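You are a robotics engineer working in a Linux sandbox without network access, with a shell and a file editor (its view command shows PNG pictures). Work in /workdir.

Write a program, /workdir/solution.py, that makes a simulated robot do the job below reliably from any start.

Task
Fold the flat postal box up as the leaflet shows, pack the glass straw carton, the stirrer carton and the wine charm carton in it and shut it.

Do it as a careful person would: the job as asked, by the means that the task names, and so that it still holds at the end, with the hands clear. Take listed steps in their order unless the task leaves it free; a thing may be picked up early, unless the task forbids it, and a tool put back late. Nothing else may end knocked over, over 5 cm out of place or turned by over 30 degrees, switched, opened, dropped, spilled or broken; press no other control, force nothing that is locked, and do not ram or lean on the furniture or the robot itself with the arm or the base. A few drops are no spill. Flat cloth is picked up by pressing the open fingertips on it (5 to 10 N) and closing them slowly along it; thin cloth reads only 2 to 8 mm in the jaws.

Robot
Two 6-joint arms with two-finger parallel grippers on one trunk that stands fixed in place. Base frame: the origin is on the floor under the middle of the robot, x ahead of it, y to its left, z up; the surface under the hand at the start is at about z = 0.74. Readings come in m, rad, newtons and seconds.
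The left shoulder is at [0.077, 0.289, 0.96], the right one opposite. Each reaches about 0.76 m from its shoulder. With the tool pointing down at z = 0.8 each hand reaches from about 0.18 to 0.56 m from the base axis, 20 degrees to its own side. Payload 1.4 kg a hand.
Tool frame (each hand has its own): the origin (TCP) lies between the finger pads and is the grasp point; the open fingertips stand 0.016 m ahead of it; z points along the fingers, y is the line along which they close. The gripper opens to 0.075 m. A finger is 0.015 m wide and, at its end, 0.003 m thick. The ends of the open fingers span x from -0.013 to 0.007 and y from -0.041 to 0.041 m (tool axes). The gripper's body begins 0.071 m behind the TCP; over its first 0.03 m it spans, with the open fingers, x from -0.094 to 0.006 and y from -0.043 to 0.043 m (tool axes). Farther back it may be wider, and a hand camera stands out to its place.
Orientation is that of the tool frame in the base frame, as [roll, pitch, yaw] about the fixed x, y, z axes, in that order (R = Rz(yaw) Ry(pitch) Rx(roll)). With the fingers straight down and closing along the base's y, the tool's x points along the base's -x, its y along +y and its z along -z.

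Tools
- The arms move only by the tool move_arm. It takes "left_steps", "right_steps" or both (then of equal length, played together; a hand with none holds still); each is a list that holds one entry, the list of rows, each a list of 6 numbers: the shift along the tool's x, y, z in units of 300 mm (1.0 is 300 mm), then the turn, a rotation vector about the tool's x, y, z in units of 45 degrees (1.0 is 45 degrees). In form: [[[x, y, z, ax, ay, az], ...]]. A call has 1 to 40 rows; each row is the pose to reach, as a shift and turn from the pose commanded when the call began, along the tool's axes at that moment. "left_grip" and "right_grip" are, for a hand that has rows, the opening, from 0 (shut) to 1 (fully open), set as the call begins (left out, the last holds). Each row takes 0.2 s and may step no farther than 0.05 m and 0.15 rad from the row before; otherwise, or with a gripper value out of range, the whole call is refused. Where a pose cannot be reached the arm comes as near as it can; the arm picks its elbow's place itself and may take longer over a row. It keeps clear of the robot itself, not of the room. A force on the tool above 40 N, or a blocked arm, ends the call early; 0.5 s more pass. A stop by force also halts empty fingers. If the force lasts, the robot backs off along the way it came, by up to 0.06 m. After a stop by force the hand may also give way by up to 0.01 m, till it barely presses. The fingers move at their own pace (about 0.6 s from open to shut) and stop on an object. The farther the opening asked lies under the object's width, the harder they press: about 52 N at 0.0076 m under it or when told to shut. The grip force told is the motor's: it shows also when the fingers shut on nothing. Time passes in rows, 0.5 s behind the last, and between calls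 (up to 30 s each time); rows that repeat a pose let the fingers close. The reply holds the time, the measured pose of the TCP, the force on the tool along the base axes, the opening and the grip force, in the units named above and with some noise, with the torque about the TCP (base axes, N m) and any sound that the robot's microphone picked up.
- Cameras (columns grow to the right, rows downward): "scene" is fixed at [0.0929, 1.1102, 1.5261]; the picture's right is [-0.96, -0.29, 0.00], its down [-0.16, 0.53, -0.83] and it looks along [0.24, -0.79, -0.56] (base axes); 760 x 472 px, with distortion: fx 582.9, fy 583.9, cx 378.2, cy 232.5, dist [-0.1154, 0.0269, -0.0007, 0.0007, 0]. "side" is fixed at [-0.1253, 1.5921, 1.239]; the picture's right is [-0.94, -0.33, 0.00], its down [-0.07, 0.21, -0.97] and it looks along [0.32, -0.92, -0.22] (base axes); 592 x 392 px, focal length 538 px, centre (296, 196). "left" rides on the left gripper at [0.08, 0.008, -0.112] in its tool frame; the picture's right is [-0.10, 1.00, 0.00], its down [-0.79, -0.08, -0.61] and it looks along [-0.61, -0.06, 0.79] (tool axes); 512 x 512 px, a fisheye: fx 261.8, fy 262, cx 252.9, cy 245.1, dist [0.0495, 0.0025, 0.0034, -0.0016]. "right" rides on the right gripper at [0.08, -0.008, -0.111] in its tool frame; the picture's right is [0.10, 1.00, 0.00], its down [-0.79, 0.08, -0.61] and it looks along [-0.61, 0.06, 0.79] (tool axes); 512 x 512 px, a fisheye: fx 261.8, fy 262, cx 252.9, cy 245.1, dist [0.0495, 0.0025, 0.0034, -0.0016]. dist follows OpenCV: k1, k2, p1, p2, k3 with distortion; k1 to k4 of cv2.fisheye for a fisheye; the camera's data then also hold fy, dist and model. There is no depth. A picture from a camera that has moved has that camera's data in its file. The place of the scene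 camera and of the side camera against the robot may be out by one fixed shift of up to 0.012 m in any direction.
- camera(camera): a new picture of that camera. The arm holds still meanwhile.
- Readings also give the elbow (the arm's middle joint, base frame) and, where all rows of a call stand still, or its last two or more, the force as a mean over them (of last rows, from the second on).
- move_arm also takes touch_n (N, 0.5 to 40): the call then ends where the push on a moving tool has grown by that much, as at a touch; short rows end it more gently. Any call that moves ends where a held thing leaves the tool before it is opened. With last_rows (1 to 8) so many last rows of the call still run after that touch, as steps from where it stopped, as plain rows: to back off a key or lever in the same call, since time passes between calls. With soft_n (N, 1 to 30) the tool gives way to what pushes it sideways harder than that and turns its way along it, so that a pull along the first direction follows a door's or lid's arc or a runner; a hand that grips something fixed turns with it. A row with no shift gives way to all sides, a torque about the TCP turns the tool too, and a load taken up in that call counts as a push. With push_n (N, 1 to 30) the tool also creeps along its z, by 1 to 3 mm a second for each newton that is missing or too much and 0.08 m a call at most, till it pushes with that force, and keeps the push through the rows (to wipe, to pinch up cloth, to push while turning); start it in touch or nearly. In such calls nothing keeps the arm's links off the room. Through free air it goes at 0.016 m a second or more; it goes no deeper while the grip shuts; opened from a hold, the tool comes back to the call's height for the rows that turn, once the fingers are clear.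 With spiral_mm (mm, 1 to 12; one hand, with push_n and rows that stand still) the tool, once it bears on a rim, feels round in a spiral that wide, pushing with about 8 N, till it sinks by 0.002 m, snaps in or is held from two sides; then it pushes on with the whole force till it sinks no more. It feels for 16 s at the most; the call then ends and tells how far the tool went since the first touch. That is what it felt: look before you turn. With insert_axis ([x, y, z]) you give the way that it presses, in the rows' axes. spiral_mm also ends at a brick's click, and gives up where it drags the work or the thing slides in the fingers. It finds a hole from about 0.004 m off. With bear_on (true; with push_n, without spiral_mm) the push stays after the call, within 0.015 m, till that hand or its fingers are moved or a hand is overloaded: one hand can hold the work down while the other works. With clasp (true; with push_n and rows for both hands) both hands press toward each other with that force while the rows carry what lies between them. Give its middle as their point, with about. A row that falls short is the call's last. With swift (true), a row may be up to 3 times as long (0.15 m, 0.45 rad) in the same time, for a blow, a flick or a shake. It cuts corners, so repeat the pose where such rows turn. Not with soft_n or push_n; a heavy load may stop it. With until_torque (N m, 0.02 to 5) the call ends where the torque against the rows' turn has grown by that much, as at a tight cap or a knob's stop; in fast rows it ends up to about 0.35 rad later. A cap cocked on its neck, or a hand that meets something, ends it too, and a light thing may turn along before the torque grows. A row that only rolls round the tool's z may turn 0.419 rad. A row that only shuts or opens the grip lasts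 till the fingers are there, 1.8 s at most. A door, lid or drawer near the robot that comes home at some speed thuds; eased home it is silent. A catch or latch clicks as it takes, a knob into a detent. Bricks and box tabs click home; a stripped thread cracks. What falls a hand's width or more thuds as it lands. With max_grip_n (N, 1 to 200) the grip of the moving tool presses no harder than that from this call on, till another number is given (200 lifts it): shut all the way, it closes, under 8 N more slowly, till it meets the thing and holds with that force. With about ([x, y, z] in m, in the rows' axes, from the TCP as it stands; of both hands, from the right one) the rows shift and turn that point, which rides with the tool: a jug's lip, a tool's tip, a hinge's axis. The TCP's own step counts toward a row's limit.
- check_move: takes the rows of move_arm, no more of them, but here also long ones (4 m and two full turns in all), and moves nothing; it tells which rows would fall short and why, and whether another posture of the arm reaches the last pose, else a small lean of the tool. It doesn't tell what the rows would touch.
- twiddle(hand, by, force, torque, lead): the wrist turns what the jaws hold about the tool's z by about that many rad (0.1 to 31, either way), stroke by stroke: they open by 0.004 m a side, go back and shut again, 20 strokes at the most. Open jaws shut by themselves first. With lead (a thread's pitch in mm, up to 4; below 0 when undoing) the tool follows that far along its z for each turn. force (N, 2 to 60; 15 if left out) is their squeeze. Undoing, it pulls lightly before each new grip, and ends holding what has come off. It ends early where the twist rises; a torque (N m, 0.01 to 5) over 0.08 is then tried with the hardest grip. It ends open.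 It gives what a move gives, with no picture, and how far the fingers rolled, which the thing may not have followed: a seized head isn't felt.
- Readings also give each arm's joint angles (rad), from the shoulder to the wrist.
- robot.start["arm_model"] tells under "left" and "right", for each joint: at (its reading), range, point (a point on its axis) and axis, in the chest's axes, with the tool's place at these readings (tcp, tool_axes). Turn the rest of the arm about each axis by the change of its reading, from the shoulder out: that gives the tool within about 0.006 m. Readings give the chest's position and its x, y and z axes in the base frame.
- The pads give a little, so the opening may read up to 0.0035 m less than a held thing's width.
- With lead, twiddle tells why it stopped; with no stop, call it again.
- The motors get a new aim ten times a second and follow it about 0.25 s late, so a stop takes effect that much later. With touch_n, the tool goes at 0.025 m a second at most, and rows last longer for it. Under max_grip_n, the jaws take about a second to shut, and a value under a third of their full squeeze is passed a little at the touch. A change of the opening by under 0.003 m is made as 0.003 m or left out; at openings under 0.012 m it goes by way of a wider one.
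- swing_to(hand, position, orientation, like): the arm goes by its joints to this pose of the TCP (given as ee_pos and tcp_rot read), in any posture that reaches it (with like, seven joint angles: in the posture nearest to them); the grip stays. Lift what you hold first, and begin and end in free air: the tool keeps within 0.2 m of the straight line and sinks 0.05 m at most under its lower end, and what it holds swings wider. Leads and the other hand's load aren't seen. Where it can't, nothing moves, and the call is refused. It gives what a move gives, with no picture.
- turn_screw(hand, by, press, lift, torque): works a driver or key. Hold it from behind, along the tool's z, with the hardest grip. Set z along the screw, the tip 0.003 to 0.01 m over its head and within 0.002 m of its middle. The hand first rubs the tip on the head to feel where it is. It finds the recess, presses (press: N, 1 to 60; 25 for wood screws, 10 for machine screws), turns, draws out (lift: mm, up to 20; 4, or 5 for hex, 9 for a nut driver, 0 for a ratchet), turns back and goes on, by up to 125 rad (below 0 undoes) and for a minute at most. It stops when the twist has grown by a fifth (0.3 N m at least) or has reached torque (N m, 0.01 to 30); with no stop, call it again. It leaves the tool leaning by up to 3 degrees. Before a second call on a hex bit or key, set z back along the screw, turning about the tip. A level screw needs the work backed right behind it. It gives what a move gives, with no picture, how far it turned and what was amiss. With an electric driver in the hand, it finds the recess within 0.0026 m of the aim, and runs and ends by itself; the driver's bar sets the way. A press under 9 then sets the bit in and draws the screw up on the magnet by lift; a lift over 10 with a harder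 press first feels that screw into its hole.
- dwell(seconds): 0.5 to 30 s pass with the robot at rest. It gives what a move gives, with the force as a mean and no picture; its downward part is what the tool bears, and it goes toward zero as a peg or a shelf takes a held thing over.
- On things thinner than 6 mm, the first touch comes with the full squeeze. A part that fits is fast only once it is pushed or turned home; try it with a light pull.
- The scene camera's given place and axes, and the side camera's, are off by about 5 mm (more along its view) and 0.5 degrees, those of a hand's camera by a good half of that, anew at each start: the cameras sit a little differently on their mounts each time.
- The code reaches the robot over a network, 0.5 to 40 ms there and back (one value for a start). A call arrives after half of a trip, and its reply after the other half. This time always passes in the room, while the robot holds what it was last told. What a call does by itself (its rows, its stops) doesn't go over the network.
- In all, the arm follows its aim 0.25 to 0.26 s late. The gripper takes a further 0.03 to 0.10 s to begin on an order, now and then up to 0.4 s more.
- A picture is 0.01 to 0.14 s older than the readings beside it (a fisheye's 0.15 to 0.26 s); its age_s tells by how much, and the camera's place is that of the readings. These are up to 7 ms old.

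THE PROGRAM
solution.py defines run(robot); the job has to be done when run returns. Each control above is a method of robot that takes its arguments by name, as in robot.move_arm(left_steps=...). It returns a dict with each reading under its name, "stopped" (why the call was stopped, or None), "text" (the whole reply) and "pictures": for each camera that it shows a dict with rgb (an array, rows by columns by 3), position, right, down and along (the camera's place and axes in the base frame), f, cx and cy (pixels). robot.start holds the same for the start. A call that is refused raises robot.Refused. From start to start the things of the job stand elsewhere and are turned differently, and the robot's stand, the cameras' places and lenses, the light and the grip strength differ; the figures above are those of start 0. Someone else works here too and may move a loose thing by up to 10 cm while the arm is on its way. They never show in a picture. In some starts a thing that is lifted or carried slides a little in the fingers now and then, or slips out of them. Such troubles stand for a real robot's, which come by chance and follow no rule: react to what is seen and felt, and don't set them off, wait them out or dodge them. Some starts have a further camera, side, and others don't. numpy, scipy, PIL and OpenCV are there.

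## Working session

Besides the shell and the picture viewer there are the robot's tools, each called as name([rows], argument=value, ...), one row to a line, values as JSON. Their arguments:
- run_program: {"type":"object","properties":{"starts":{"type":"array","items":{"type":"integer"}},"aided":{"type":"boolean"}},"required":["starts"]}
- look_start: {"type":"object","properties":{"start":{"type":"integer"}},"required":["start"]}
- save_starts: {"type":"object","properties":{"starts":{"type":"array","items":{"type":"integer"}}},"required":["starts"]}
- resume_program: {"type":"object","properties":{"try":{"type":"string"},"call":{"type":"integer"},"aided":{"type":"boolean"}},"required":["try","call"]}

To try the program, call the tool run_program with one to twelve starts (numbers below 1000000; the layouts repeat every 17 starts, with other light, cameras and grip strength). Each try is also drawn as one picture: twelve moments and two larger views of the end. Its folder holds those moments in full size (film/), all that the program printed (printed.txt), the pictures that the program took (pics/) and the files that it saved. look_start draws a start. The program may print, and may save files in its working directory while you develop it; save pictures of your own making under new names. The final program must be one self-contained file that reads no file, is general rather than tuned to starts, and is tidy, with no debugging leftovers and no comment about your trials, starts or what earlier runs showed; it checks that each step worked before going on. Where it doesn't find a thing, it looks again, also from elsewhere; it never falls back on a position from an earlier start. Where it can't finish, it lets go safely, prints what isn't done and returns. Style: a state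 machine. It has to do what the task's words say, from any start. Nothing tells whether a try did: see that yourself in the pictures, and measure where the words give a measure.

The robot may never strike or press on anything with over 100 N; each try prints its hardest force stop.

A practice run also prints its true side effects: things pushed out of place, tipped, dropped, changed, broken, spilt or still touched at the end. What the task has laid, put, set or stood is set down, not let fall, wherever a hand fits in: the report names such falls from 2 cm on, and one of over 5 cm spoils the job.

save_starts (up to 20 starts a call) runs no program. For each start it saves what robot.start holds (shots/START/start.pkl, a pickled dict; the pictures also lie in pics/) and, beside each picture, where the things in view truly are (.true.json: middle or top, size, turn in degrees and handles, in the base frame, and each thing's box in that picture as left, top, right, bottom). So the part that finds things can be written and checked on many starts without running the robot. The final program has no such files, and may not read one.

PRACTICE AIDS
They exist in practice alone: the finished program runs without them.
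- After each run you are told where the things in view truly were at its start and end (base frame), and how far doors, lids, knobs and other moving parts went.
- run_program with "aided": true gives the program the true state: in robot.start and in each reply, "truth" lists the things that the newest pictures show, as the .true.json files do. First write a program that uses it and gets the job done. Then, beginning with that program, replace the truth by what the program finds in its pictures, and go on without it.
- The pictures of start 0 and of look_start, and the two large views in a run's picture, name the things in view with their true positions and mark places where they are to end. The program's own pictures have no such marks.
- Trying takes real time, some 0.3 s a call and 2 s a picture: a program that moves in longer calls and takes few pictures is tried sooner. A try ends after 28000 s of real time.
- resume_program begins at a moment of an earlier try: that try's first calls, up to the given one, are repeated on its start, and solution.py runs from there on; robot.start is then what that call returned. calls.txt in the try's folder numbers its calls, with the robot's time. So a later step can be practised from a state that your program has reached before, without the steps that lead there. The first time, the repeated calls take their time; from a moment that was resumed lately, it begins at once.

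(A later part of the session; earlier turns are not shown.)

```bash
cd /workdir/src; cat g_steps.py
```

```text
# ======================================================================== the steps

# With the box at these places (x, y, heading), both arms reach its sides, its body, or its lid while that lies flat.
SIDES_HOME, BODY_HOME, LID_HOME = np.array([[0.41, 0.15, 30], [0.41, 0.17, 82], [0.52, 0.135, 160]])
RIM = 0.056


def _finger_skin():
    """Points on the shut fingers, from their tip."""
    points = []
    for z in np.r_[np.linspace(0.0145, -0.005, 20), np.linspace(-0.007, -0.055, 21)]:
        thickness = np.interp(-z, [-0.015, 0, 0.02, 0.04, 0.057], [0.003, 0.0048, 0.01, 0.017, 0.024])
        points += product((0.0065, np.interp(-z, [-0.015, 0.04], [-0.005, -0.05])), (thickness, -thickness), [z])
    return np.array(points) - TIP


FINGER_SKIN = _finger_skin()

# The middle of the free edge by which a panel is folded, its width, and how far aside a hand may take it.
FreeEdge = namedtuple('FreeEdge', 'spot width aside')
FREE_EDGES = {'side_l': FreeEdge((0, 0.1548), 0.0533, 0.05), 'side_r': FreeEdge((0, -0.1548), 0.0533, 0.05),
              'wing_l': FreeEdge((0.218, 0.142), 0.045, 0.018), 'wing_r': FreeEdge((0.218, -0.142), 0.045, 0.018)}


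def home_for(name):
    return SIDES_HOME if name in SIDES else LID_HOME


def rest_after(fold):
    """The angle to which card springs back from a fold that was held for some seconds."""
    return 0.64 * max(fold - 11, 0)


def edge_height(name, angles):
    return apply(panel_pose(name, angles), [*FREE_EDGES[name].spot, 0])[2]


def lean(toward, tilt, roll):
    """Fingers down, then pointing by `tilt` toward an azimuth; `roll` turns the jaws."""
    return about(UP, toward) @ about(Y, -tilt) @ about(UP, roll) @ DOWN


def slope(tilt, side, roll):
    """Fingers down, then pointing by `side` to the left and by `tilt` toward the lid."""
    return about(Y, -tilt) @ about(X, side) @ about(UP, roll) @ DOWN


def lowest_corner(axes):
    """The x of the fingertip's corner that meets a level face first."""
    return 0.001 if abs(axes[2, 0]) < 0.05 else -0.005 if axes[2, 0] > 0 else 0.007


def lying(angles):
    return [name for name, matrix in zip(PANELS, panel_poses(angles)) if matrix[2, 2] > 0.99]


# ---- a hand that holds the box down

def hold_stops(way, opening, later, angles):
    yield Stop('above', way.shifted(UP * 0.06), opening, angles)
    yield Stop('hold', way, opening, angles)
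    yield Stop('alone', way.shifted(), opening, {**angles, **later})


def floor_holds(spots, force, later, angles):
    """Options to press the shut fingers on flat card, at spots that are given with their merit."""
    leans = [(0, 0, roll) for roll in range(0, 360, 60)] + list(product(range(0, 360, 45), (18, 35), range(0, 360, 90)))
    touch = lying(angles)
    return [Option(merit - tilt / 200, touch,
                   partial(hold_stops, Way([*spot, 0.001], lean(toward, tilt, roll), -UP * force), 0, later))
            for spot, merit in spots for toward, tilt, roll in leans]


def rim_holds(force, later, places=(-0.06, 0, 0.06), azimuths=(-90, -45, 0, 45, 90), tilts=(20, 35, 48)):
    """Options to press the shut fingers on the top of the front wall."""
    return [Option(-tilt / 200 - abs(y) * 3, FRONT_WALL + EARS[:2],
                   partial(hold_stops, Way([-0.0732, y, RIM], lean(toward, tilt, roll), -UP * force), 0, later))
            for y, toward, tilt, roll in product(places, azimuths, tilts, range(0, 360, 45))]


# ---- raising a flat panel by its edge, between the open jaws of one hand

class JawLift(namedtuple('JawLift', 'name along flip side')):
    """One fingertip presses the blank inside of the crease; the other one grips the panel's edge and rises."""

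    def way(self, inside, roll, opening, press=0, lift=0, pull=0):
        crease, outward, _, axis = hinge(self.name, {})
        crease = crease + axis * (([*FREE_EDGES[self.name].spot, 0] - crease) @ axis + self.along)
        across = outward * np.cos(np.radians(roll)) + UP * np.sin(np.radians(roll))
        up = cross(axis, across)
        fingers = about(across, self.side) @ -up
        axes = frame(fingers, cross(across * self.flip, fingers))
        at = np.array([lowest_corner(axes), -self.flip * opening / 2, TIP[2]])
        force = up * lift - UP * press - outward * pull
        return Way(crease - outward * inside + UP * CARD / 2, axes, force, at, cross(across * opening, up * lift))

    def rows(self, inside, rest):
        """The panel's angle, the hand's roll, the opening and the outer finger's lift, as the hand rolls."""
        width, first = FREE_EDGES[self.name].width, np.radians(-2.4)
        height = width * np.sin(np.radians(rest) - first) - inside * np.sin(first)
        for roll in first + np.radians([0, 2, 4.5, 7, 10, 13.5, 17, 21]):
            slant = np.arcsin(min((height + inside * np.sin(roll)) / width, 0.94))
            angle = np.degrees(roll + slant)
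            opening = width * np.cos(slant) + inside * np.cos(roll) + CARD / 2 * np.sin(slant)
            lift = 0.19 / width * min((angle - rest) / 13, 1) * np.cos(slant)
            yield angle, np.degrees(roll), opening, lift * (1 if rest < 2 else np.interp(slant, [0.1, 0.5], [0.7, 0]))

    def inside(self, opening, rest):
        return opening - FREE_EDGES[self.name].width * np.cos(np.radians(rest))

    def stops(self, angles):
        inside = self.inside(0.069, angles[self.name])
        yield Stop('hover', self.way(inside, -2.4, WIDE).shifted(UP * 0.06), WIDE, angles)
        yield Stop('work', self.way(inside, -2.4, WIDE, 24), WIDE, angles)
        yield Stop('work', self.way(inside, 20, 0.06, 24), 0.06, {**angles, self.name: 50})


def edge_lifting(name, angles):
    touch, aside = with_children(name) + lying(angles), FREE_EDGES[name].aside * 0.6
    lifts = [JawLift(name, *rest) for rest in product((0, -aside, aside), (1, -1), (0, -12, 12, -25, 25))]
    options = [Option(-abs(lift.side) / 100 - abs(lift.along) * 6, touch, lift.stops, lift) for lift in lifts]
    return Step(Choices(options, angles, presses=True), home=home_for(name))


# ---- pushing a panel round with the shut fingers

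def against(name, angles, spot, axes, force):
    """The shut fingers touch the outer face of a panel, with their tip behind that spot of the blank."""
    matrix, number, skin = panel_pose(name, angles), NUMBER[name], FINGER_SKIN @ axes.T
    local = skin @ matrix[:3, :3] + [*spot, 0]
    over = ((local >= PANEL_LOW[number]) & (local <= PANEL_HIGH[number]))[:, :2].all(1)
    tip = apply(matrix, [*spot, -local[over, 2].max()])
    tip[2] = max(tip[2], -skin[:, 2].min())
    return Way(tip, axes, matrix[:3, 2] * force)


def behind(name, angles, spot, axes, force, depth=0.014):
    """The shut fingers touch a rising panel from outside, with their tip `depth` below that spot of its edge."""
    _, outward, normal, _ = hinge(name, angles)
    away, skin = hinge(name, {}).outward, FINGER_SKIN @ axes.T
    if outward @ away < 0:
        return against(name, angles, spot - away[:2] * depth, axes, force)
    edge = apply(panel_pose(name, angles), [*spot, 0])
    height = max(edge[2] - depth, 0) - skin[:, 2].min()
    below = edge[2] - height - skin[:, 2]
    offsets = np.where(below >= 0, -below * (outward @ away) / max(outward[2], 0.05) - skin @ away, -1)
    contact = skin[offsets.argmax()]
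    inward = 0 if name == 'lid' else np.interp(outward[2], [0.35, 0.8], [5, 0])
    return Way(edge + away * offsets.max() + UP * (height - edge[2]) + contact, axes,
               normal * force - outward * inward, TIP + contact @ axes)


def push_stops(name, spot, axes, stages, angles):
    """Get behind a panel's free edge and push it through the stages: (phase, angles, force)."""
    rest, away = sum(angles[key] for key in stages[0][1]), hinge(name, {}).outward
    first = behind(name, angles, spot, axes, 0)
    under = (apply(panel_pose(name, angles), [*spot, 0]) - apply(first.tool, TIP)) @ away
    back = away * (under + 0.014) if rest < 90 else -hinge(name, angles).normal * 0.015
    yield Stop('hover', first.shifted(back + UP * 0.05), 0, angles)
    yield Stop('near', first.shifted(back), 0, angles)
    yield Stop('work', first.pushing(first.force * 0.8), 0, angles)
    for phase, stage, force in stages:
        more, state = sum(stage.values()) - rest, {**angles, **stage}
        if more > 5:
            yield Stop(phase, behind(name, state, spot, axes, force * min(more / 14, 1)), 0, state)


def pushing_leans(inward, gap):
    """Axes, with their merit, in which the fingertips get under an edge that stands `gap` above the table."""
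    gap = np.clip(gap, 0.008, 0.016)
    for turn, tilt, roll in product((0, -30, 30, -60, 60), (8, 20, 32, 42), range(0, 360, 45)):
        axes = lean(azimuth(inward) + turn, tilt, roll)
        skin = FINGER_SKIN @ axes.T
        height, reach = skin[:, 2] - skin[:, 2].min(), skin @ inward
        bite = reach[height < gap - 0.005].max() - reach[(height > gap - 0.001) & (height < gap + 0.008)].max()
        if bite > 0.0005:
            yield axes, min(bite, 0.004) * 100 - abs(turn) / 250 - 0.4


def sweeping(name, angles):
    """Fold a side or a wing far over, so that it springs back to a right angle."""
    edge, (_, outward, _, axis) = FREE_EDGES[name], hinge(name, {})
    rising = (20, 30, 42, 55, 68, 82, 96, 110, 124, 136)
    if name in SIDES:
        stages = [('work', {name: angle}, 3.8) for angle in rising] + [('bear', {name: 143}, 11), ('bear', {name: 149}, 20)]
        spots = [((x, outward[1] * y), 3 * y - 1.5 * abs(x)) for x in (-0.11, -0.05, 0, 0.05, 0.11) for y in (-0.04, -0.01, 0.02)]
    else:
        stages = [('work', {name: angle}, 4.5) for angle in rising + (148, 158, 166)]
        spots = [((0.218 + x, -outward[1] * y), -3 * y) for x in (-0.06, -0.03, 0, 0.03) for y in (0, 0.02, 0.045)]
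    options = [Option(merit - 0.1 * abs(k), with_children(name) + ['lid'],
                      partial(push_stops, name, edge.spot + axis[:2] * edge.aside * k, axes, stages))
               for axes, merit in pushing_leans(-outward, edge_height(name, angles)) for k in (0, -1, 1)]
    holds = floor_holds(spots, 16, stages[-1][1], angles)
    return Step(Choices(options, angles), Choices(holds, angles, presses=True), home_for(name))


# ---- rolling the front wall over the ears

# The front wall's angle as it rises, and by how much its top and the inner wall give meanwhile.
FRONT_RISE = [(12, 4, 3), (22, 8, 7), (32, 10, 9), (44, 10, 9), (56, 9, 8), (68, 8, 7), (80, 8, 7), (90, 12, 10)]
# The inner fingertip's place from the front crease, the tool's tilt, the opening, the angles of the
# wall's top and of the inner wall, and the push of the outer finger on the front wall.
FRONT_ROLL = [(0.024, 0.091, 22, 0.066, 28, 12, 0), (0.036, 0.08, 22, 0.066, 47, 12, 0),
              (0.043, 0.068, 22, 0.066, 66, 12, 0), (0.046, 0.056, 22, 0.06, 80, 14, 0),
              (0.0455, 0.046, 17, 0.051, 86, 22, 3), (0.0435, 0.035, 11, 0.047, 88, 36, 7),
              (0.041, 0.023, 5, 0.043, 90, 46, 9), (0.0385, 0.012, 0, 0.04, 90, 52, 9)]


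def roll_stops(y, side, roll, angles):
    stages = [('work', {'front': front, 'top': max(angles['top'] + top / 2, top), 'inner': max(angles['inner'] + inner / 2, inner)}, 3.2)
              for front, top, inner in FRONT_RISE]
    forward = Y * np.sign(slope(26, side, roll)[0, 1])
    for phase, way, _, state in push_stops('inner', np.array([-0.188, y]), slope(26, side, roll), stages, angles):
        opening = np.interp(state['front'], [25, 68], [0, 0.066])
        yield Stop(phase, Way(way.point, way.axes, way.force, way.at + forward * opening / 2), opening, state)
    for x, z, tilt, opening, top, inner, push in FRONT_ROLL:
        axes, state = slope(tilt, side, roll), {**angles, 'front': 90, 'top': top, 'inner': inner}
        force, torque = hinge('inner', state).normal * 6.5 + X * push, cross(-axes @ forward * opening, X * push)
        way = Way(PANELS['front'].crease + [x, y, z], axes, force, TIP + forward * opening / 2, torque)
        yield Stop('roll', way, opening, state)


def rolling(angles):
    """Push the front wall up with the shut fingers, then roll the inner wall over it between the opened jaws."""
    touch = FRONT_WALL + EARS[:2] + ('floor',)
    options = [Option(-abs(y) * 6 - abs(side) / 100, touch, partial(roll_stops, y, side, roll))
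               for y, side, roll in product((0, -0.025, 0.025), (0, -15, 15, -30, 30), (90, -90))]
    spots = [((x, y), 0.1 - 3 * abs(y) - 3 * x) for x in (0.03, 0.055) for y in (-0.05, -0.025, 0, 0.025, 0.05)]
    holds = floor_holds(spots, 15, {'front': 90, 'top': 45, 'inner': 45}, angles)
    return Step(Choices(options, angles), Choices(holds, angles, presses=True), BODY_HOME)


def seating(angles):
    """Press the top of the front wall, so that the inner wall's tabs go home in their slots."""
    presses = rim_holds(18, {}, (0, -0.03, 0.03), range(0, 360, 45), (4, 12, 22))
    return Step(Choices(presses, angles, presses=True), home=BODY_HOME)


# ---- turning a panel that is held by its faces

def pinch(name, angles, spot, slant, flip):
    """The jaws hold a spot of a panel; the fingers point at its crease, turned by `slant` in its plane."""
    _, outward, normal, _ = hinge(name, angles)
    fingers = about(normal, slant) @ -outward
    point = apply(panel_pose(name, angles), [*spot, CARD / 2])
    return Way(point, frame(fingers, cross(normal * flip, fingers)), at=NOTHING)


def pinch_stops(first, turning, last, opening, angles):
    """Take a panel at `first`, turn it through the pairs (way, angles) and let it go at the pair `last`."""
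    yield Stop('hover', first.withdrawn(0.045), opening, angles)
    yield Stop('near', first, opening, angles)
    for way, state in turning:
        yield Stop('work', way, CARD, state)
    yield Stop('ease', last[0], 0.024, last[1])
    yield Stop('leave', last[0].withdrawn(0.042), 0.024, last[1])


def bend_stops(name, spot, slant, flip, lag, fold, rest, along, angles):
    """Bend a panel to the angle `fold` and let it go at `rest`; the jaws meet it turned ahead by `lag`."""
    def held(angle, force=NOTHING):
        state = {**angles, **along, name: angle}
        return pinch(name, state, spot, slant, flip).pushing(force), state

    start, opening = angles[name] + lag, 0.04 if name == 'flap' else 0.032
    first = Way(pinch(name, angles, spot, slant, flip).point, held(start)[0].axes, at=NOTHING)
    first = first.shifted(UP * max(0.002 - gripper_balls(first.tool, opening)[:, 2].min(), 0))
    turning = [held(angle, -UP * (0 if name == 'flap' else 2)) for angle in np.linspace(start, fold, 8)]
    return pinch_stops(first, turning, held(rest), opening, angles)


def side_bending(name, angles):
    """One hand bends a side; the table bears the blank against it."""
    lags = [lag for lag in (0, 15, 25, 35, 45) if lag == 0 or angles[name] + lag < 70]
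    y = hinge(name, {}).outward[1] * 0.146
    options = [Option((fold - 110) / 60 - abs(slant) / 100 - lag / 60 - abs(x) * 4, [name, 'floor'],
                      partial(bend_stops, name, (x, y), slant, flip, lag, fold, rest_after(fold), {}))
               for x, slant, flip, lag, fold in product((0, -0.04, 0.04), (0, -20, 20, -40, 40), (1, -1), lags, (110, 94))]
    return Step(Choices(options, angles), home=SIDES_HOME)


def ear_grip(name, reach, height, slant, flip):
    """The spot, slant and flip for a pinch that takes an ear from above."""
    along, across = hinge(name, {}).outward[0], hinge(PANELS[name].parent, {}).outward[1]
    return (along * (0.0732 + reach), across * (0.1015 + height)), along * across * (90 + slant), flip


def ear_bending(name, angles):
    """Take an ear from above and turn it about its upright crease, in two goes where the wrist cannot turn so far."""
    side, options = PANELS[name].parent, []
    folds = (161, 115) if angles[name] < 40 else (161,)
    for reach, slant, flip, lag, fold in product((0.044, 0.05), (0, -15, 15, -28, 28, -40, 40), (1, -1), (0, 18), folds):
        grip = ear_grip(name, reach, 0.0475, slant, flip)
        fingers = apply(pinch(name, {side: 90, name: fold}, *grip).tool, FINGER_SKIN + TIP)
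        if np.abs(fingers[fingers[:, 2] < RIM, 1]).max() < 0.0965:
            options.append(Option((fold - 161) / 80 - abs(slant) / 100 - (reach - 0.044) * 10 - lag / 100, (name, side),
                                  partial(bend_stops, name, *grip, lag, fold, rest_after(fold), {side: 90.5})))
    spots = [((x, y), -abs(x) - abs(y)) for x in (-0.165, -0.105, -0.05, 0, 0.05, 0.105, 0.17) for y in (-0.065, 0, 0.065)
             if ('inner' if x < -0.08 else 'lid' if x > 0.08 else 'floor') in lying(angles)]
    holds = floor_holds(spots, 12, {name: 130}, angles)
    return Step(Choices(options, angles), Choices(holds, angles, presses=True), BODY_HOME)


def tip_stops(ear, grip, tilt, angles):
    def held(floor, front, force):
        state = {**angles, 'floor': floor, 'front': front}
        return pinch(ear, state, *grip).pushing(-UP * force), state

    turning = [held(angle, max(angle, angles['front']), min(angle / 4, 4)) for angle in np.linspace(0, tilt, 6)]
    return pinch_stops(turning[0][0], turning, held(0, rest_after(tilt), 0), 0.032, angles)


def front_tipping(angles):
    """Take the box by a front ear and tip it forward, so that the table bends the front wall up."""
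    options = [Option((tilt - 38) / 20 - abs(slant) / 100, (ear, PANELS[ear].parent),
                      partial(tip_stops, ear, ear_grip(ear, 0.036, 0.041, slant, flip), tilt))
               for ear, slant, flip, tilt in product(EARS[:2], (0, -15, 15, -28, 28), (1, -1), (38, 32))]
    return Step(Choices(options, angles), home=BODY_HOME)


def flap_bending(angles):
    options = [Option(-abs(slant) / 200 - lag / 60 - abs(y) * 2, ['flap'],
                      partial(bend_stops, 'flap', (0.305, y), slant, flip, lag, 137, rest_after(137), {}))
               for y, slant, flip, lag in product((0, -0.045, 0.045), (0, -20, 20, -40, 40), (1, -1), (0, 15, 30))]
    return Step(Choices(options, angles), Choices(rim_holds(10, {}), angles, presses=True), BODY_HOME)


def raise_stops(wing, flip, first_slant, last_slant, top, angles):
    across = hinge(wing, {}).outward[1]

    def held(back, lid, slant, push):
        state = {**angles, 'back': back, 'lid': lid}
        _, outward, normal, _ = hinge('back', state)
        way = pinch(wing, state, (0.196, across * 0.128), across * slant, flip)
        return way if push is None else way.pushing(normal * push + outward * 1.5), state

    turning = [held(angles['back'] + (top - angles['back']) * share, max(angles['lid'] * (1 - share), min(50 * share, 7)),
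                    first_slant + (last_slant - first_slant) * share, min(20 * share, 3)) for share in np.linspace(0, 1, 8)]
    last = held(top * 0.62, 0, (first_slant + last_slant) / 2, None)
    return pinch_stops(turning[0][0].shifted(), turning, last, 0.03, angles)


def back_raising(angles):
    """Take the lid loosely by a wing and stand the back wall up."""
    options = [Option((top - 86) / 30 - abs(first - last) / 100, WINGS, partial(raise_stops, wing, flip, first, last, top))
               for wing, flip, top, first, last in product(WINGS, (1, -1), (86, 76), (0, -25), (-10, -25, -40, -55))]
    spots = [((x, y), -3 * abs(y)) for x in (-0.03, 0) for y in (-0.05, 0, 0.05)]
    holds = floor_holds(spots, 12, {'back': 86, 'lid': 7}, angles)
    return Step(Choices(options, angles), Choices(holds, angles, presses=True), BODY_HOME)


# ---- sliding the box, packing it and shutting it

def take_stops(way, opening, distance, angles):
    yield Stop('hover', way.withdrawn(distance), opening, angles)
    yield Stop('near', way, opening, angles)


def side_grips(angles):
    """The choices for taking the box by a side that stands."""
    options = [Option(-abs(x) * 3 - abs(slant) / 100, [name], partial(take_stops, way, 0.034, 0.05), name)
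               for name, x, slant, flip in product(SIDES, (0, -0.03, 0.03), (0, -25, 25), (1, -1)) if angles[name] > 45
               for way in [pinch(name, angles, (x, hinge(name, {}).outward[1] * 0.138), slant, flip)]]
    return Choices(options, angles) if options else None


def carton_grips(carton):
    """Ways to hold a carton across its width, in its own frame, each with its merit."""
    length = carton.size[0]
    for x, tilt, roll in product((0, -0.2 * length, 0.2 * length), (0, -12, 12, -24, 24, -34, 34), (0, 180)):
        axes = slope(tilt, 0, roll)
        yield Way([x, 0, 0.003], axes, at=np.array([lowest_corner(axes), 0, TIP[2]])), -abs(tilt) / 100 - abs(x) * 15


def upright_stops(way, opening, height, angles):
    yield Stop('hover', way.shifted(UP * height), opening, angles)
    yield Stop('near', way.shifted(UP * height / 2), opening, angles)
    yield Stop('work', way, opening, angles)


def picking(carton, grips, scene):
    relative, opening = inverse(scene.box) @ carton.pose, min(carton.size[1] + 0.024, WIDE)
    options = [Option(merit, (THINGS, 'floor'), partial(upright_stops, way.within(relative), opening, 0.08), way)
               for way, merit in grips]
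    return Step(Choices(options, scene.angles))


def placing(hand, carton, grips, slots, angles):
    options = [Option(merit, ['floor'],
                      partial(upright_stops, way.within(pose([*slot, CARD], about(UP, turn))), carton.size[1] + 0.004, 0.08), way)
               for (way, merit), slot, turn in product(grips, slots, (0, 180))]
    return Step(Choices(options, angles), home=BODY_HOME, hands=[hand])


SHUTTING = ([('work', {'back': back, 'lid': lid}, 2)
             for back, lid in ((44, 5), (55, 7), (66, 9), (78, 11), (87, 15), (88, 26), (88, 36), (88, 44))]
            + [('tuck', {'back': 88, 'lid': 50 + 6 * k}, 2 + 0.8 * k) for k in range(6)]
            + [('alone', {'back': 89, 'lid': 85}, 6), ('alone', {'back': 90, 'lid': 89}, 6)])


def shutting(angles):
    """One hand pushes the lid over; the fingers of the other stand on the front wall and lead the flap in."""
    options = [Option(merit - abs(y) * 2, ('lid', 'flap'), partial(push_stops, 'lid', np.array([0.262, y]), axes, SHUTTING))
               for axes, merit in pushing_leans(-X, 0.016) for y in (0, -0.03, 0.03)]
    guides = []
    for y, side, roll in product((0, -0.03, 0.03), (0, -15, 15), (90, 270)):
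        axes = slope(21, side, roll)
        way = Way([-0.0738, y, 0.0555], axes, -UP * 14, np.array([lowest_corner(axes), -np.sign(axes[0, 1]) * 0.0055, TIP[2]]))
        guides.append(Option(-abs(side) / 100 - abs(y) * 2, FRONT_WALL + EARS[:2] + ('flap',),
                             partial(hold_stops, way, 0.005, {'back': 88, 'lid': 65, 'flap': 105})))
    return Step(Choices(options, angles), Choices(guides, angles, presses=True), BODY_HOME, in_line=12)
```

```bash
cd /workdir/src; cat e2_eyes.py h_job.py
```

```text
# ======================================================================== looking

class Eyes:
    """Takes the hand cameras to where they see what is in question, and hands their pictures to the scene."""

    def __init__(self, hands, scene):
        self.hands, self.scene = hands, scene

    def look(self, camera):
        return self.scene.see(camera, self.hands.picture(camera))

    def viewpoints(self, hand, target):
        """Ways in which the hand points at the target from free air, with their joints and a rating of their room."""
        scene, leans = self.scene, product(range(0, 360, 30), (8, 24, 40), range(0, 360, 45))
        ways = [Way(target, lean(*angles)).withdrawn(distance) for angles in leans for distance in (0.13, 0.19)]
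        joints, margins = solve_arm(hand, np.array([way.tool for way in ways]))
        numbers = np.flatnonzero(margins > 0.15)
        balls = arm_balls(hand, joints[numbers], WIDE)
        gaps = np.minimum(panel_gaps(balls, scene.box @ panel_poses(scene.angles)).min(1), scene.room.gaps(balls))
        gaps = np.minimum((gaps - RADII).min(1), apart(balls, self.hands[OTHER[hand]].balls) - 0.02)
        numbers = numbers[gaps > 0.03]
        return [ways[number] for number in numbers], joints[numbers]

    def view(self, hand, target):
        """Look at the target from a slant, without a long way for the arm."""
        ways, joints = self.viewpoints(hand, target)
        if ways:
            slants = [norm(unit(apply(way.tool, LENS) - target)[:2]) for way in ways]
            scores = np.minimum(slants, 0.65) * 3 - norm(joints - self.hands[hand].joints) * 0.5
            self.hands.travel(hand, ways[scores.argmax()], WIDE)
            self.hands.wait(0.5)
            self.look(hand)

    def inspect(self, names):
        """See how these panels stand."""
        middles = [apply(panel_pose(name, self.scene.angles), [*PANELS[name].outline.mean(0), 0]) for name in names]
        target = apply(self.scene.box, np.mean(middles, 0))
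        for hand in sorted(SIDE, key=lambda hand: norm(self.hands[hand].point - target)):
            self.view(hand, target)

    def confirm(self, hand):
        """Look from where the hand stands, to be sure that the box is still where the plan has it."""
        before = place_of(self.scene.box)
        self.hands.wait(0.5)
        self.look(hand)
        if effort(before, place_of(self.scene.box)) > 0.02:
            raise Trouble('the box has been moved')

    def survey(self):
        for hand in SIDE:
            self.hands.park(hand)
            self.look(hand)

    def confirm_carton(self, hand, carton):
        self.hands.wait(0.5)
        self.look(hand)

    def inspect_carton(self, carton):
        self.inspect(['floor'])


# ======================================================================== the job

class Job:
    """The state machine. Each state checks what is seen, does one step if need be, and names the next state."""

    def __init__(self, robot):
        self.scene = Scene(robot.start)
        self.hands = Hands(robot, self.scene)
        self.eyes = Eyes(self.hands, self.scene)
        self.tries = Counter()

    @property
    def angles(self):
        return self.scene.angles

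    # ---- the states

    def survey(self):
        self.eyes.survey()
        return self.fold_sides

    def fold_sides(self):
        if max(self.angles[name] for name in SIDES) < 45:
            self.make_handle()
            return self.fold_sides
        for name in sorted(SIDES, key=self.angles.get):
            if self.angles[name] < 17:
                self.lift_edge(name)
            elif self.angles[name] < 84:
                self.sweep(name)
            else:
                continue
            return self.fold_sides
        return self.fold_ears

    def fold_ears(self):
        for name in EARS:
            if self.angles[name] < 88:
                self.bend(name, partial(ear_bending, name))
                return self.fold_ears
        return self.fold_front

    def fold_front(self):
        if self.angles['top'] + self.angles['inner'] > 165:
            return self.latch_front
        if self.angles['front'] < 9:
            self.bend('front', front_tipping)
        else:
            self.roll_front()
        return self.fold_front

    def latch_front(self):
        presses = self.tries['seating the front wall']
        if presses and self.hands.heard.count('click') >= 2 or presses > 2:
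            return self.fold_wings
        self.seat_front()
        return self.fold_front

    def fold_wings(self):
        for name in WINGS:
            if self.angles[name] < 17:
                self.lift_edge(name)
            elif self.angles[name] < 90:
                self.sweep(name)
            else:
                continue
            return self.fold_wings
        return self.fold_back

    def fold_back(self):
        if self.angles['back'] > 25:
            return self.fold_flap
        self.raise_back()
        return self.fold_back

    def fold_flap(self):
        if self.angles['flap'] > 75:
            return self.pack
        self.bend('flap', flap_bending)
        return self.fold_flap

    def pack(self):
        for carton in self.scene.cartons:
            if not self.scene.holds(carton):
                self.pack_carton(carton)
                return self.pack
        return self.shut

    def shut(self):
        if self.angles['back'] + self.angles['lid'] > 173:
            return self.finish
        self.shut_lid()
        return self.shut

    def finish(self):
        for hand in SIDE:
            self.hands.park(hand)

    def run(self):
        state = self.survey
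        while state:
            state = state()

    # ---- what all steps share

    def count(self, what, most):
        self.tries[what] += 1
        if self.tries[what] > most:
            raise Trouble(f'{what} did not work')

    def prepare(self, make_step):
        """Plan a step; slide the box to a better place first if it cannot be done well where the box lies."""
        for slides_left in (3, 2, 1, 0):
            step = make_step(self.angles)
            plan = step.plan(self.scene.box, self.scene.room)
            worth = plan.score - 4 * effort(step.home, place_of(self.scene.box)) if plan else -np.inf
            if worth > 0.7 or not slides_left or max(self.angles[name] for name in SIDES) < 45:
                break
            places = better_place(step, self.scene, worth + 0.4)
            if places is None:
                break
            self.slide(places)
        if not plan:
            raise Trouble('the arms do not reach the box')
        return plan

    def hover(self, stance):
        """Go to the first stop of a stance and look from there; returns its path for what was seen."""
        first = next(iter(stance.path(self.scene).values()))[0]
        self.hands.travel(stance.hand, first.way, first.opening)
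        self.eyes.confirm(stance.hand)
        return stance.path(self.scene)

    def engage(self, plan):
        """Set the holding hand on the box, if there is one, and bring the working one over its work."""
        if plan.holder:
            self.hands.park(plan.worker.hand)
            self.hands.press(plan.holder.hand, self.hover(plan.holder)['hold'][0].way)
        else:
            self.hands.park(OTHER[plan.worker.hand])
        return plan.worker.hand, self.hover(plan.worker)

    def release(self, plan, expected):
        """Take the holding hand off, and see to what angles the panels have sprung back."""
        if plan.holder:
            self.hands.lift(plan.holder.hand)
        self.scene.expect(expected)
        self.eyes.inspect(list(expected))

    def take(self, hand, path, force=200):
        self.hands.move({hand: ways_of(path['near'])}, step=0.012)
        self.hands.grip(hand, 0, force)
        if not 0.0008 < self.hands[hand].opening < 0.005:
            raise Trouble('the jaws missed the card')

    def let_go(self, hand, path):
        self.hands.move({hand: ways_of(path['ease'])}, step=0.012)
        self.hands.grip(hand, path['ease'][0].opening)
        self.hands.move({hand: ways_of(path['leave'])}, step=0.015)

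    # ---- the steps

    def slide(self, places):
        self.count('sliding the box', 30)
        stance, places = best_slide(side_grips(self.angles), places, self.scene)
        hand, path = self.engage(Plan(0, stance, None))
        self.take(hand, path)
        grip = path['near'][0].way.within(inverse(self.scene.box))
        ways = [grip.within(box) for box in on_table(places)]
        self.hands.move({hand: [way.shifted(UP * 0.003) for way in ways[1:]] + ways[-1:]}, step=0.015, turn=0.08)
        self.scene.put(places[-1])
        self.hands.grip(hand, path['near'][0].opening)
        self.hands.move({hand: [ways[-1].withdrawn(0.05)]})
        self.eyes.inspect([stance.option.detail])

    def make_handle(self):
        """Stand one side up where the blank lies, so that the box can be taken by it."""
        def ease(name):
            steps = edge_lifting(name, self.angles), side_bending(name, {**self.angles, name: 20})
            plans = [step.plan(self.scene.box, self.scene.room) for step in steps]
            return sum(plan.score if plan else -5 for plan in plans) + self.angles[name] / 5

        name = max(SIDES, key=ease)
        if self.angles[name] < 18.5:
            self.lift_edge(name)
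        else:
            self.bend(name, partial(side_bending, name))

    def lift_edge(self, name):
        self.count(f'lifting {name}', 10)
        plan = self.prepare(partial(edge_lifting, name))
        hands, (hand, _) = self.hands, self.engage(plan)
        lift, rest = plan.worker.option.detail, max(self.angles[name], 0)

        def way(*arguments, **more):
            return lift.way(inside, *arguments, **more).within(self.scene.box)

        inside = lift.inside(0.069, rest)
        above = [way(-2.4, WIDE).shifted(UP * height) for height in (0.012, 0.005, 0.001)]
        hands.move({hand: above + [way(-2.4, WIDE, 2, -1), way(-2.4, WIDE, 14, -2)]})
        hands.grip(hand, 0, 5)
        if hands[hand].opening > 0.05:
            inside = lift.inside(hands[hand].opening, rest)
            for count, (angle, roll, opening, up) in enumerate(lift.rows(inside, rest)):
                pull = np.interp(angle, [25, 50], [6, 1.8])
                hands.move({hand: [way(roll, opening, 24 * plan.worker.share, up, pull)]}, {hand: 0},
                           max_grip_n=11 + 0.4 * (count % 2))
                if hands[hand].opening < opening - 0.012:
                    hands.grip(hand, 0.9 * WIDE)
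                    break
            else:
                hands.wait(3)
        else:
            angle, roll = rest, -2.4
        hands.move({hand: [way(roll, WIDE, 3)]}, {hand: WIDE}, max_grip_n=200)
        hands.move({hand: [way(roll, WIDE), way(roll / 2, WIDE).shifted(UP * 0.06)]})
        self.release(plan, {name: max(rest_after(angle), rest)})

    def sweep(self, name):
        self.count(f'folding {name}', 4)
        plan = self.prepare(partial(sweeping, name))
        hands, (hand, path) = self.hands, self.engage(plan)
        hands.move({hand: ways_of(path['near'], path['work'][:1])}, step=0.008)
        if not hands.push_round(hand, path['work'], name):
            hands.lift(hand)
        else:
            if path['bear']:
                self.bear_down(hand, name, ways_of(path['bear']))
            else:
                hands.wait(6)
            back = [stop.way.shifted() for stop in path['work'][-2::-1] if stop.angles[name] > 90 - 10 * (name in WINGS)]
            hands.move({hand: back + [back[-1].shifted(UP * 0.06)]})
        self.release(plan, {name: 95})

    def bear_down(self, hand, name, ways):
        """Keep a side folded over for a while, with the force that keeps the fingertip on the last way."""
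        crease, outward, _, _ = hinge(name, {})

        def angle(point):
            lever = apply(inverse(self.scene.box), point) - crease
            return azimuth([lever @ outward, lever[2]]) % 360

        share, end = 0.9, self.hands.time + 11
        self.hands.move({hand: ways[:1]}, step=0.008)
        while self.hands.time < end:
            self.hands.move({hand: [ways[-1].pushing(ways[-1].force * share)]})
            share = np.clip(share + 0.04 * (angle(ways[-1].point) + 3 - angle(self.hands[hand].point)), 0.3, 1.25)

    def bend(self, name, make_step):
        self.count(f'bending {name}', 4)
        plan = self.prepare(make_step)
        hand, path = self.engage(plan)
        self.take(hand, path)
        self.hands.move({hand: ways_of(path['work'])}, step=0.012, turn=0.08)
        self.hands.wait(8)
        self.let_go(hand, path)
        self.release(plan, {name: path['leave'][0].angles[name]})

    def roll_front(self):
        self.count('rolling the front wall', 3)
        plan = self.prepare(rolling)
        hands, (hand, path) = self.hands, self.engage(plan)
        for stop in path['near'] + path['work']:
            hands.move({hand: [stop.way]}, {hand: stop.opening}, step=0.008)
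        hands.follow(hand, path['roll'], lambda stop: (0 if stop.way.torque.any() else 0.025, 0.008, 0.025), 0.005)
        last, box = path['roll'][-1].way.within(inverse(self.scene.box)), self.scene.box

        def astride(opening):
            at = TIP - Y * np.sign(last.axes[0, 1]) * opening / 2
            return Way([-0.0781, last.point[1], 0.003], last.axes, -UP * 5, at).within(box)

        hands.move({hand: [astride(0.04)]}, step=0.005)
        hands.lift(plan.holder.hand, 0.03)
        for opening in (0.03, 0.02, 0.012):
            hands.move({hand: [astride(opening)]}, {hand: opening}, step=0.005)
        for force in (20, 30):
            hands.grip(hand, 0, force)
        hands.wait(3)
        hands.move({hand: [Way(hands[hand].point + UP * 0.002, hands[hand].way.axes, at=hands[hand].way.at)]})
        hands.grip(hand, 0.016)
        hands.grip(hand, 0.05)
        hands.lift(hand, 0.085)
        self.scene.put(place_of(box) + box[:3, 0] * 0.005)
        self.release(plan._replace(holder=None), {'front': 90, 'top': 80, 'inner': 100, 'ear_lf': 90, 'ear_rf': 90})

    def seat_front(self):
        self.count('seating the front wall', 4)
        plan = self.prepare(seating)
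        hand, path = self.engage(plan)
        self.hands.press(hand, path['hold'][0].way)
        self.hands.wait(2)
        self.hands.lift(hand)
        self.release(plan, {'top': 89, 'inner': 90})

    def raise_back(self):
        self.count('raising the back wall', 3)
        plan = self.prepare(back_raising)
        hand, path = self.engage(plan)
        self.take(hand, path, 12)
        if self.hands.push_round(hand, path['work'], 'back', step=0.015, keep=0.8, most=4):
            self.hands.wait(6)
        self.let_go(hand, path)
        self.release(plan, {'back': 38, 'lid': 0})

    def pack_carton(self, carton):
        self.count(f'packing the {carton.name}', 5)
        scene, hands = self.scene, self.hands
        choices = picking(carton, carton_grips(carton), scene).work
        fits = {hand: choices.fits(hand, scene.box, scene.room, 30) for hand in SIDE}
        ratings = {hand: rating(fit.merits, fit.rooms) for hand, fit in fits.items()}
        hand = max(SIDE, key=lambda hand: ratings[hand].max(initial=-np.inf))
        grips = [(choices.options[number].detail, score - 1) for number, score in zip(fits[hand].numbers, ratings[hand])]
        if not grips:
            raise Trouble(f'no hand reaches the {carton.name}')
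        plan = self.prepare(partial(placing, hand, carton, grips, scene.slots_for(carton)))
        grip = plan.worker.option.detail
        hands.park(OTHER[hand])
        hands.travel(hand, grip.within(carton.pose).shifted(UP * 0.08), min(carton.size[1] + 0.024, WIDE))
        self.eyes.confirm_carton(hand, carton)
        way = grip.within(carton.pose)
        hands.move({hand: [way.shifted(UP * 0.03), way.shifted(UP * 0.012)]})
        hands.move({hand: [way]}, step=0.004)
        hands.grip(hand, 0, 20)
        if abs(hands[hand].opening - carton.size[1]) > 0.005:
            raise Trouble(f'the jaws missed the {carton.name}')
        scene.pick_up(carton, grip)
        hands.move({hand: [way.shifted(UP * 0.01), way.shifted(UP * 0.08)]}, step=0.015)
        path = plan.worker.path(scene)
        hands.travel(hand, path['hover'][0].way)
        self.eyes.confirm(hand)
        path = plan.worker.path(scene)
        way = path['work'][0].way
        hands.move({hand: ways_of(path['hover'], path['near']) + [way.shifted(UP * 0.008)]}, step=0.012)
        hands.move({hand: [way, way.pushing(-UP * 3)]}, step=0.004)
        scene.put_down(way)
        hands.grip(hand, carton.size[1] + 0.005)
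        hands.move({hand: [way.shifted(UP * 0.03), way.shifted(UP * 0.08)]}, step=0.012)
        self.eyes.inspect_carton(carton)

    def shut_lid(self):
        self.count('shutting the lid', 3)
        plan = self.prepare(shutting)
        hands, guide = self.hands, plan.holder.hand
        hands.grip(guide, 0.022)
        hand, path = self.engage(plan)
        hands.move({hand: ways_of(path['near'], path['work'][:1])}, step=0.008)
        hands.follow(hand, path['work'][1:], lambda stop: (0.012, 0.01, 0.012), 0.01)
        hands.follow(hand, path['tuck'], lambda stop: (0.012, 0.01, 0.025))
        way, away = hands[guide].way, -self.scene.box[:3, 0]
        shifts = NOTHING, UP * 0.004, UP * 0.01 + away * 0.02, UP * 0.04 + away * 0.06
        hands.move({guide: [way.shifted(shift) for shift in shifts]}, step=0.01)
        hands.follow(hand, path['alone'], lambda stop: (0.012, 0.01, 0.025))
        hands.move({hand: [path['alone'][-1].way.pushing(-UP * 9)]})
        hands.wait(5)
        hands.lift(hand, 0.1)
        self.release(plan._replace(holder=None), {'back': 88, 'lid': 92, 'flap': 88})


def run(robot):
    Job(robot).run()
```

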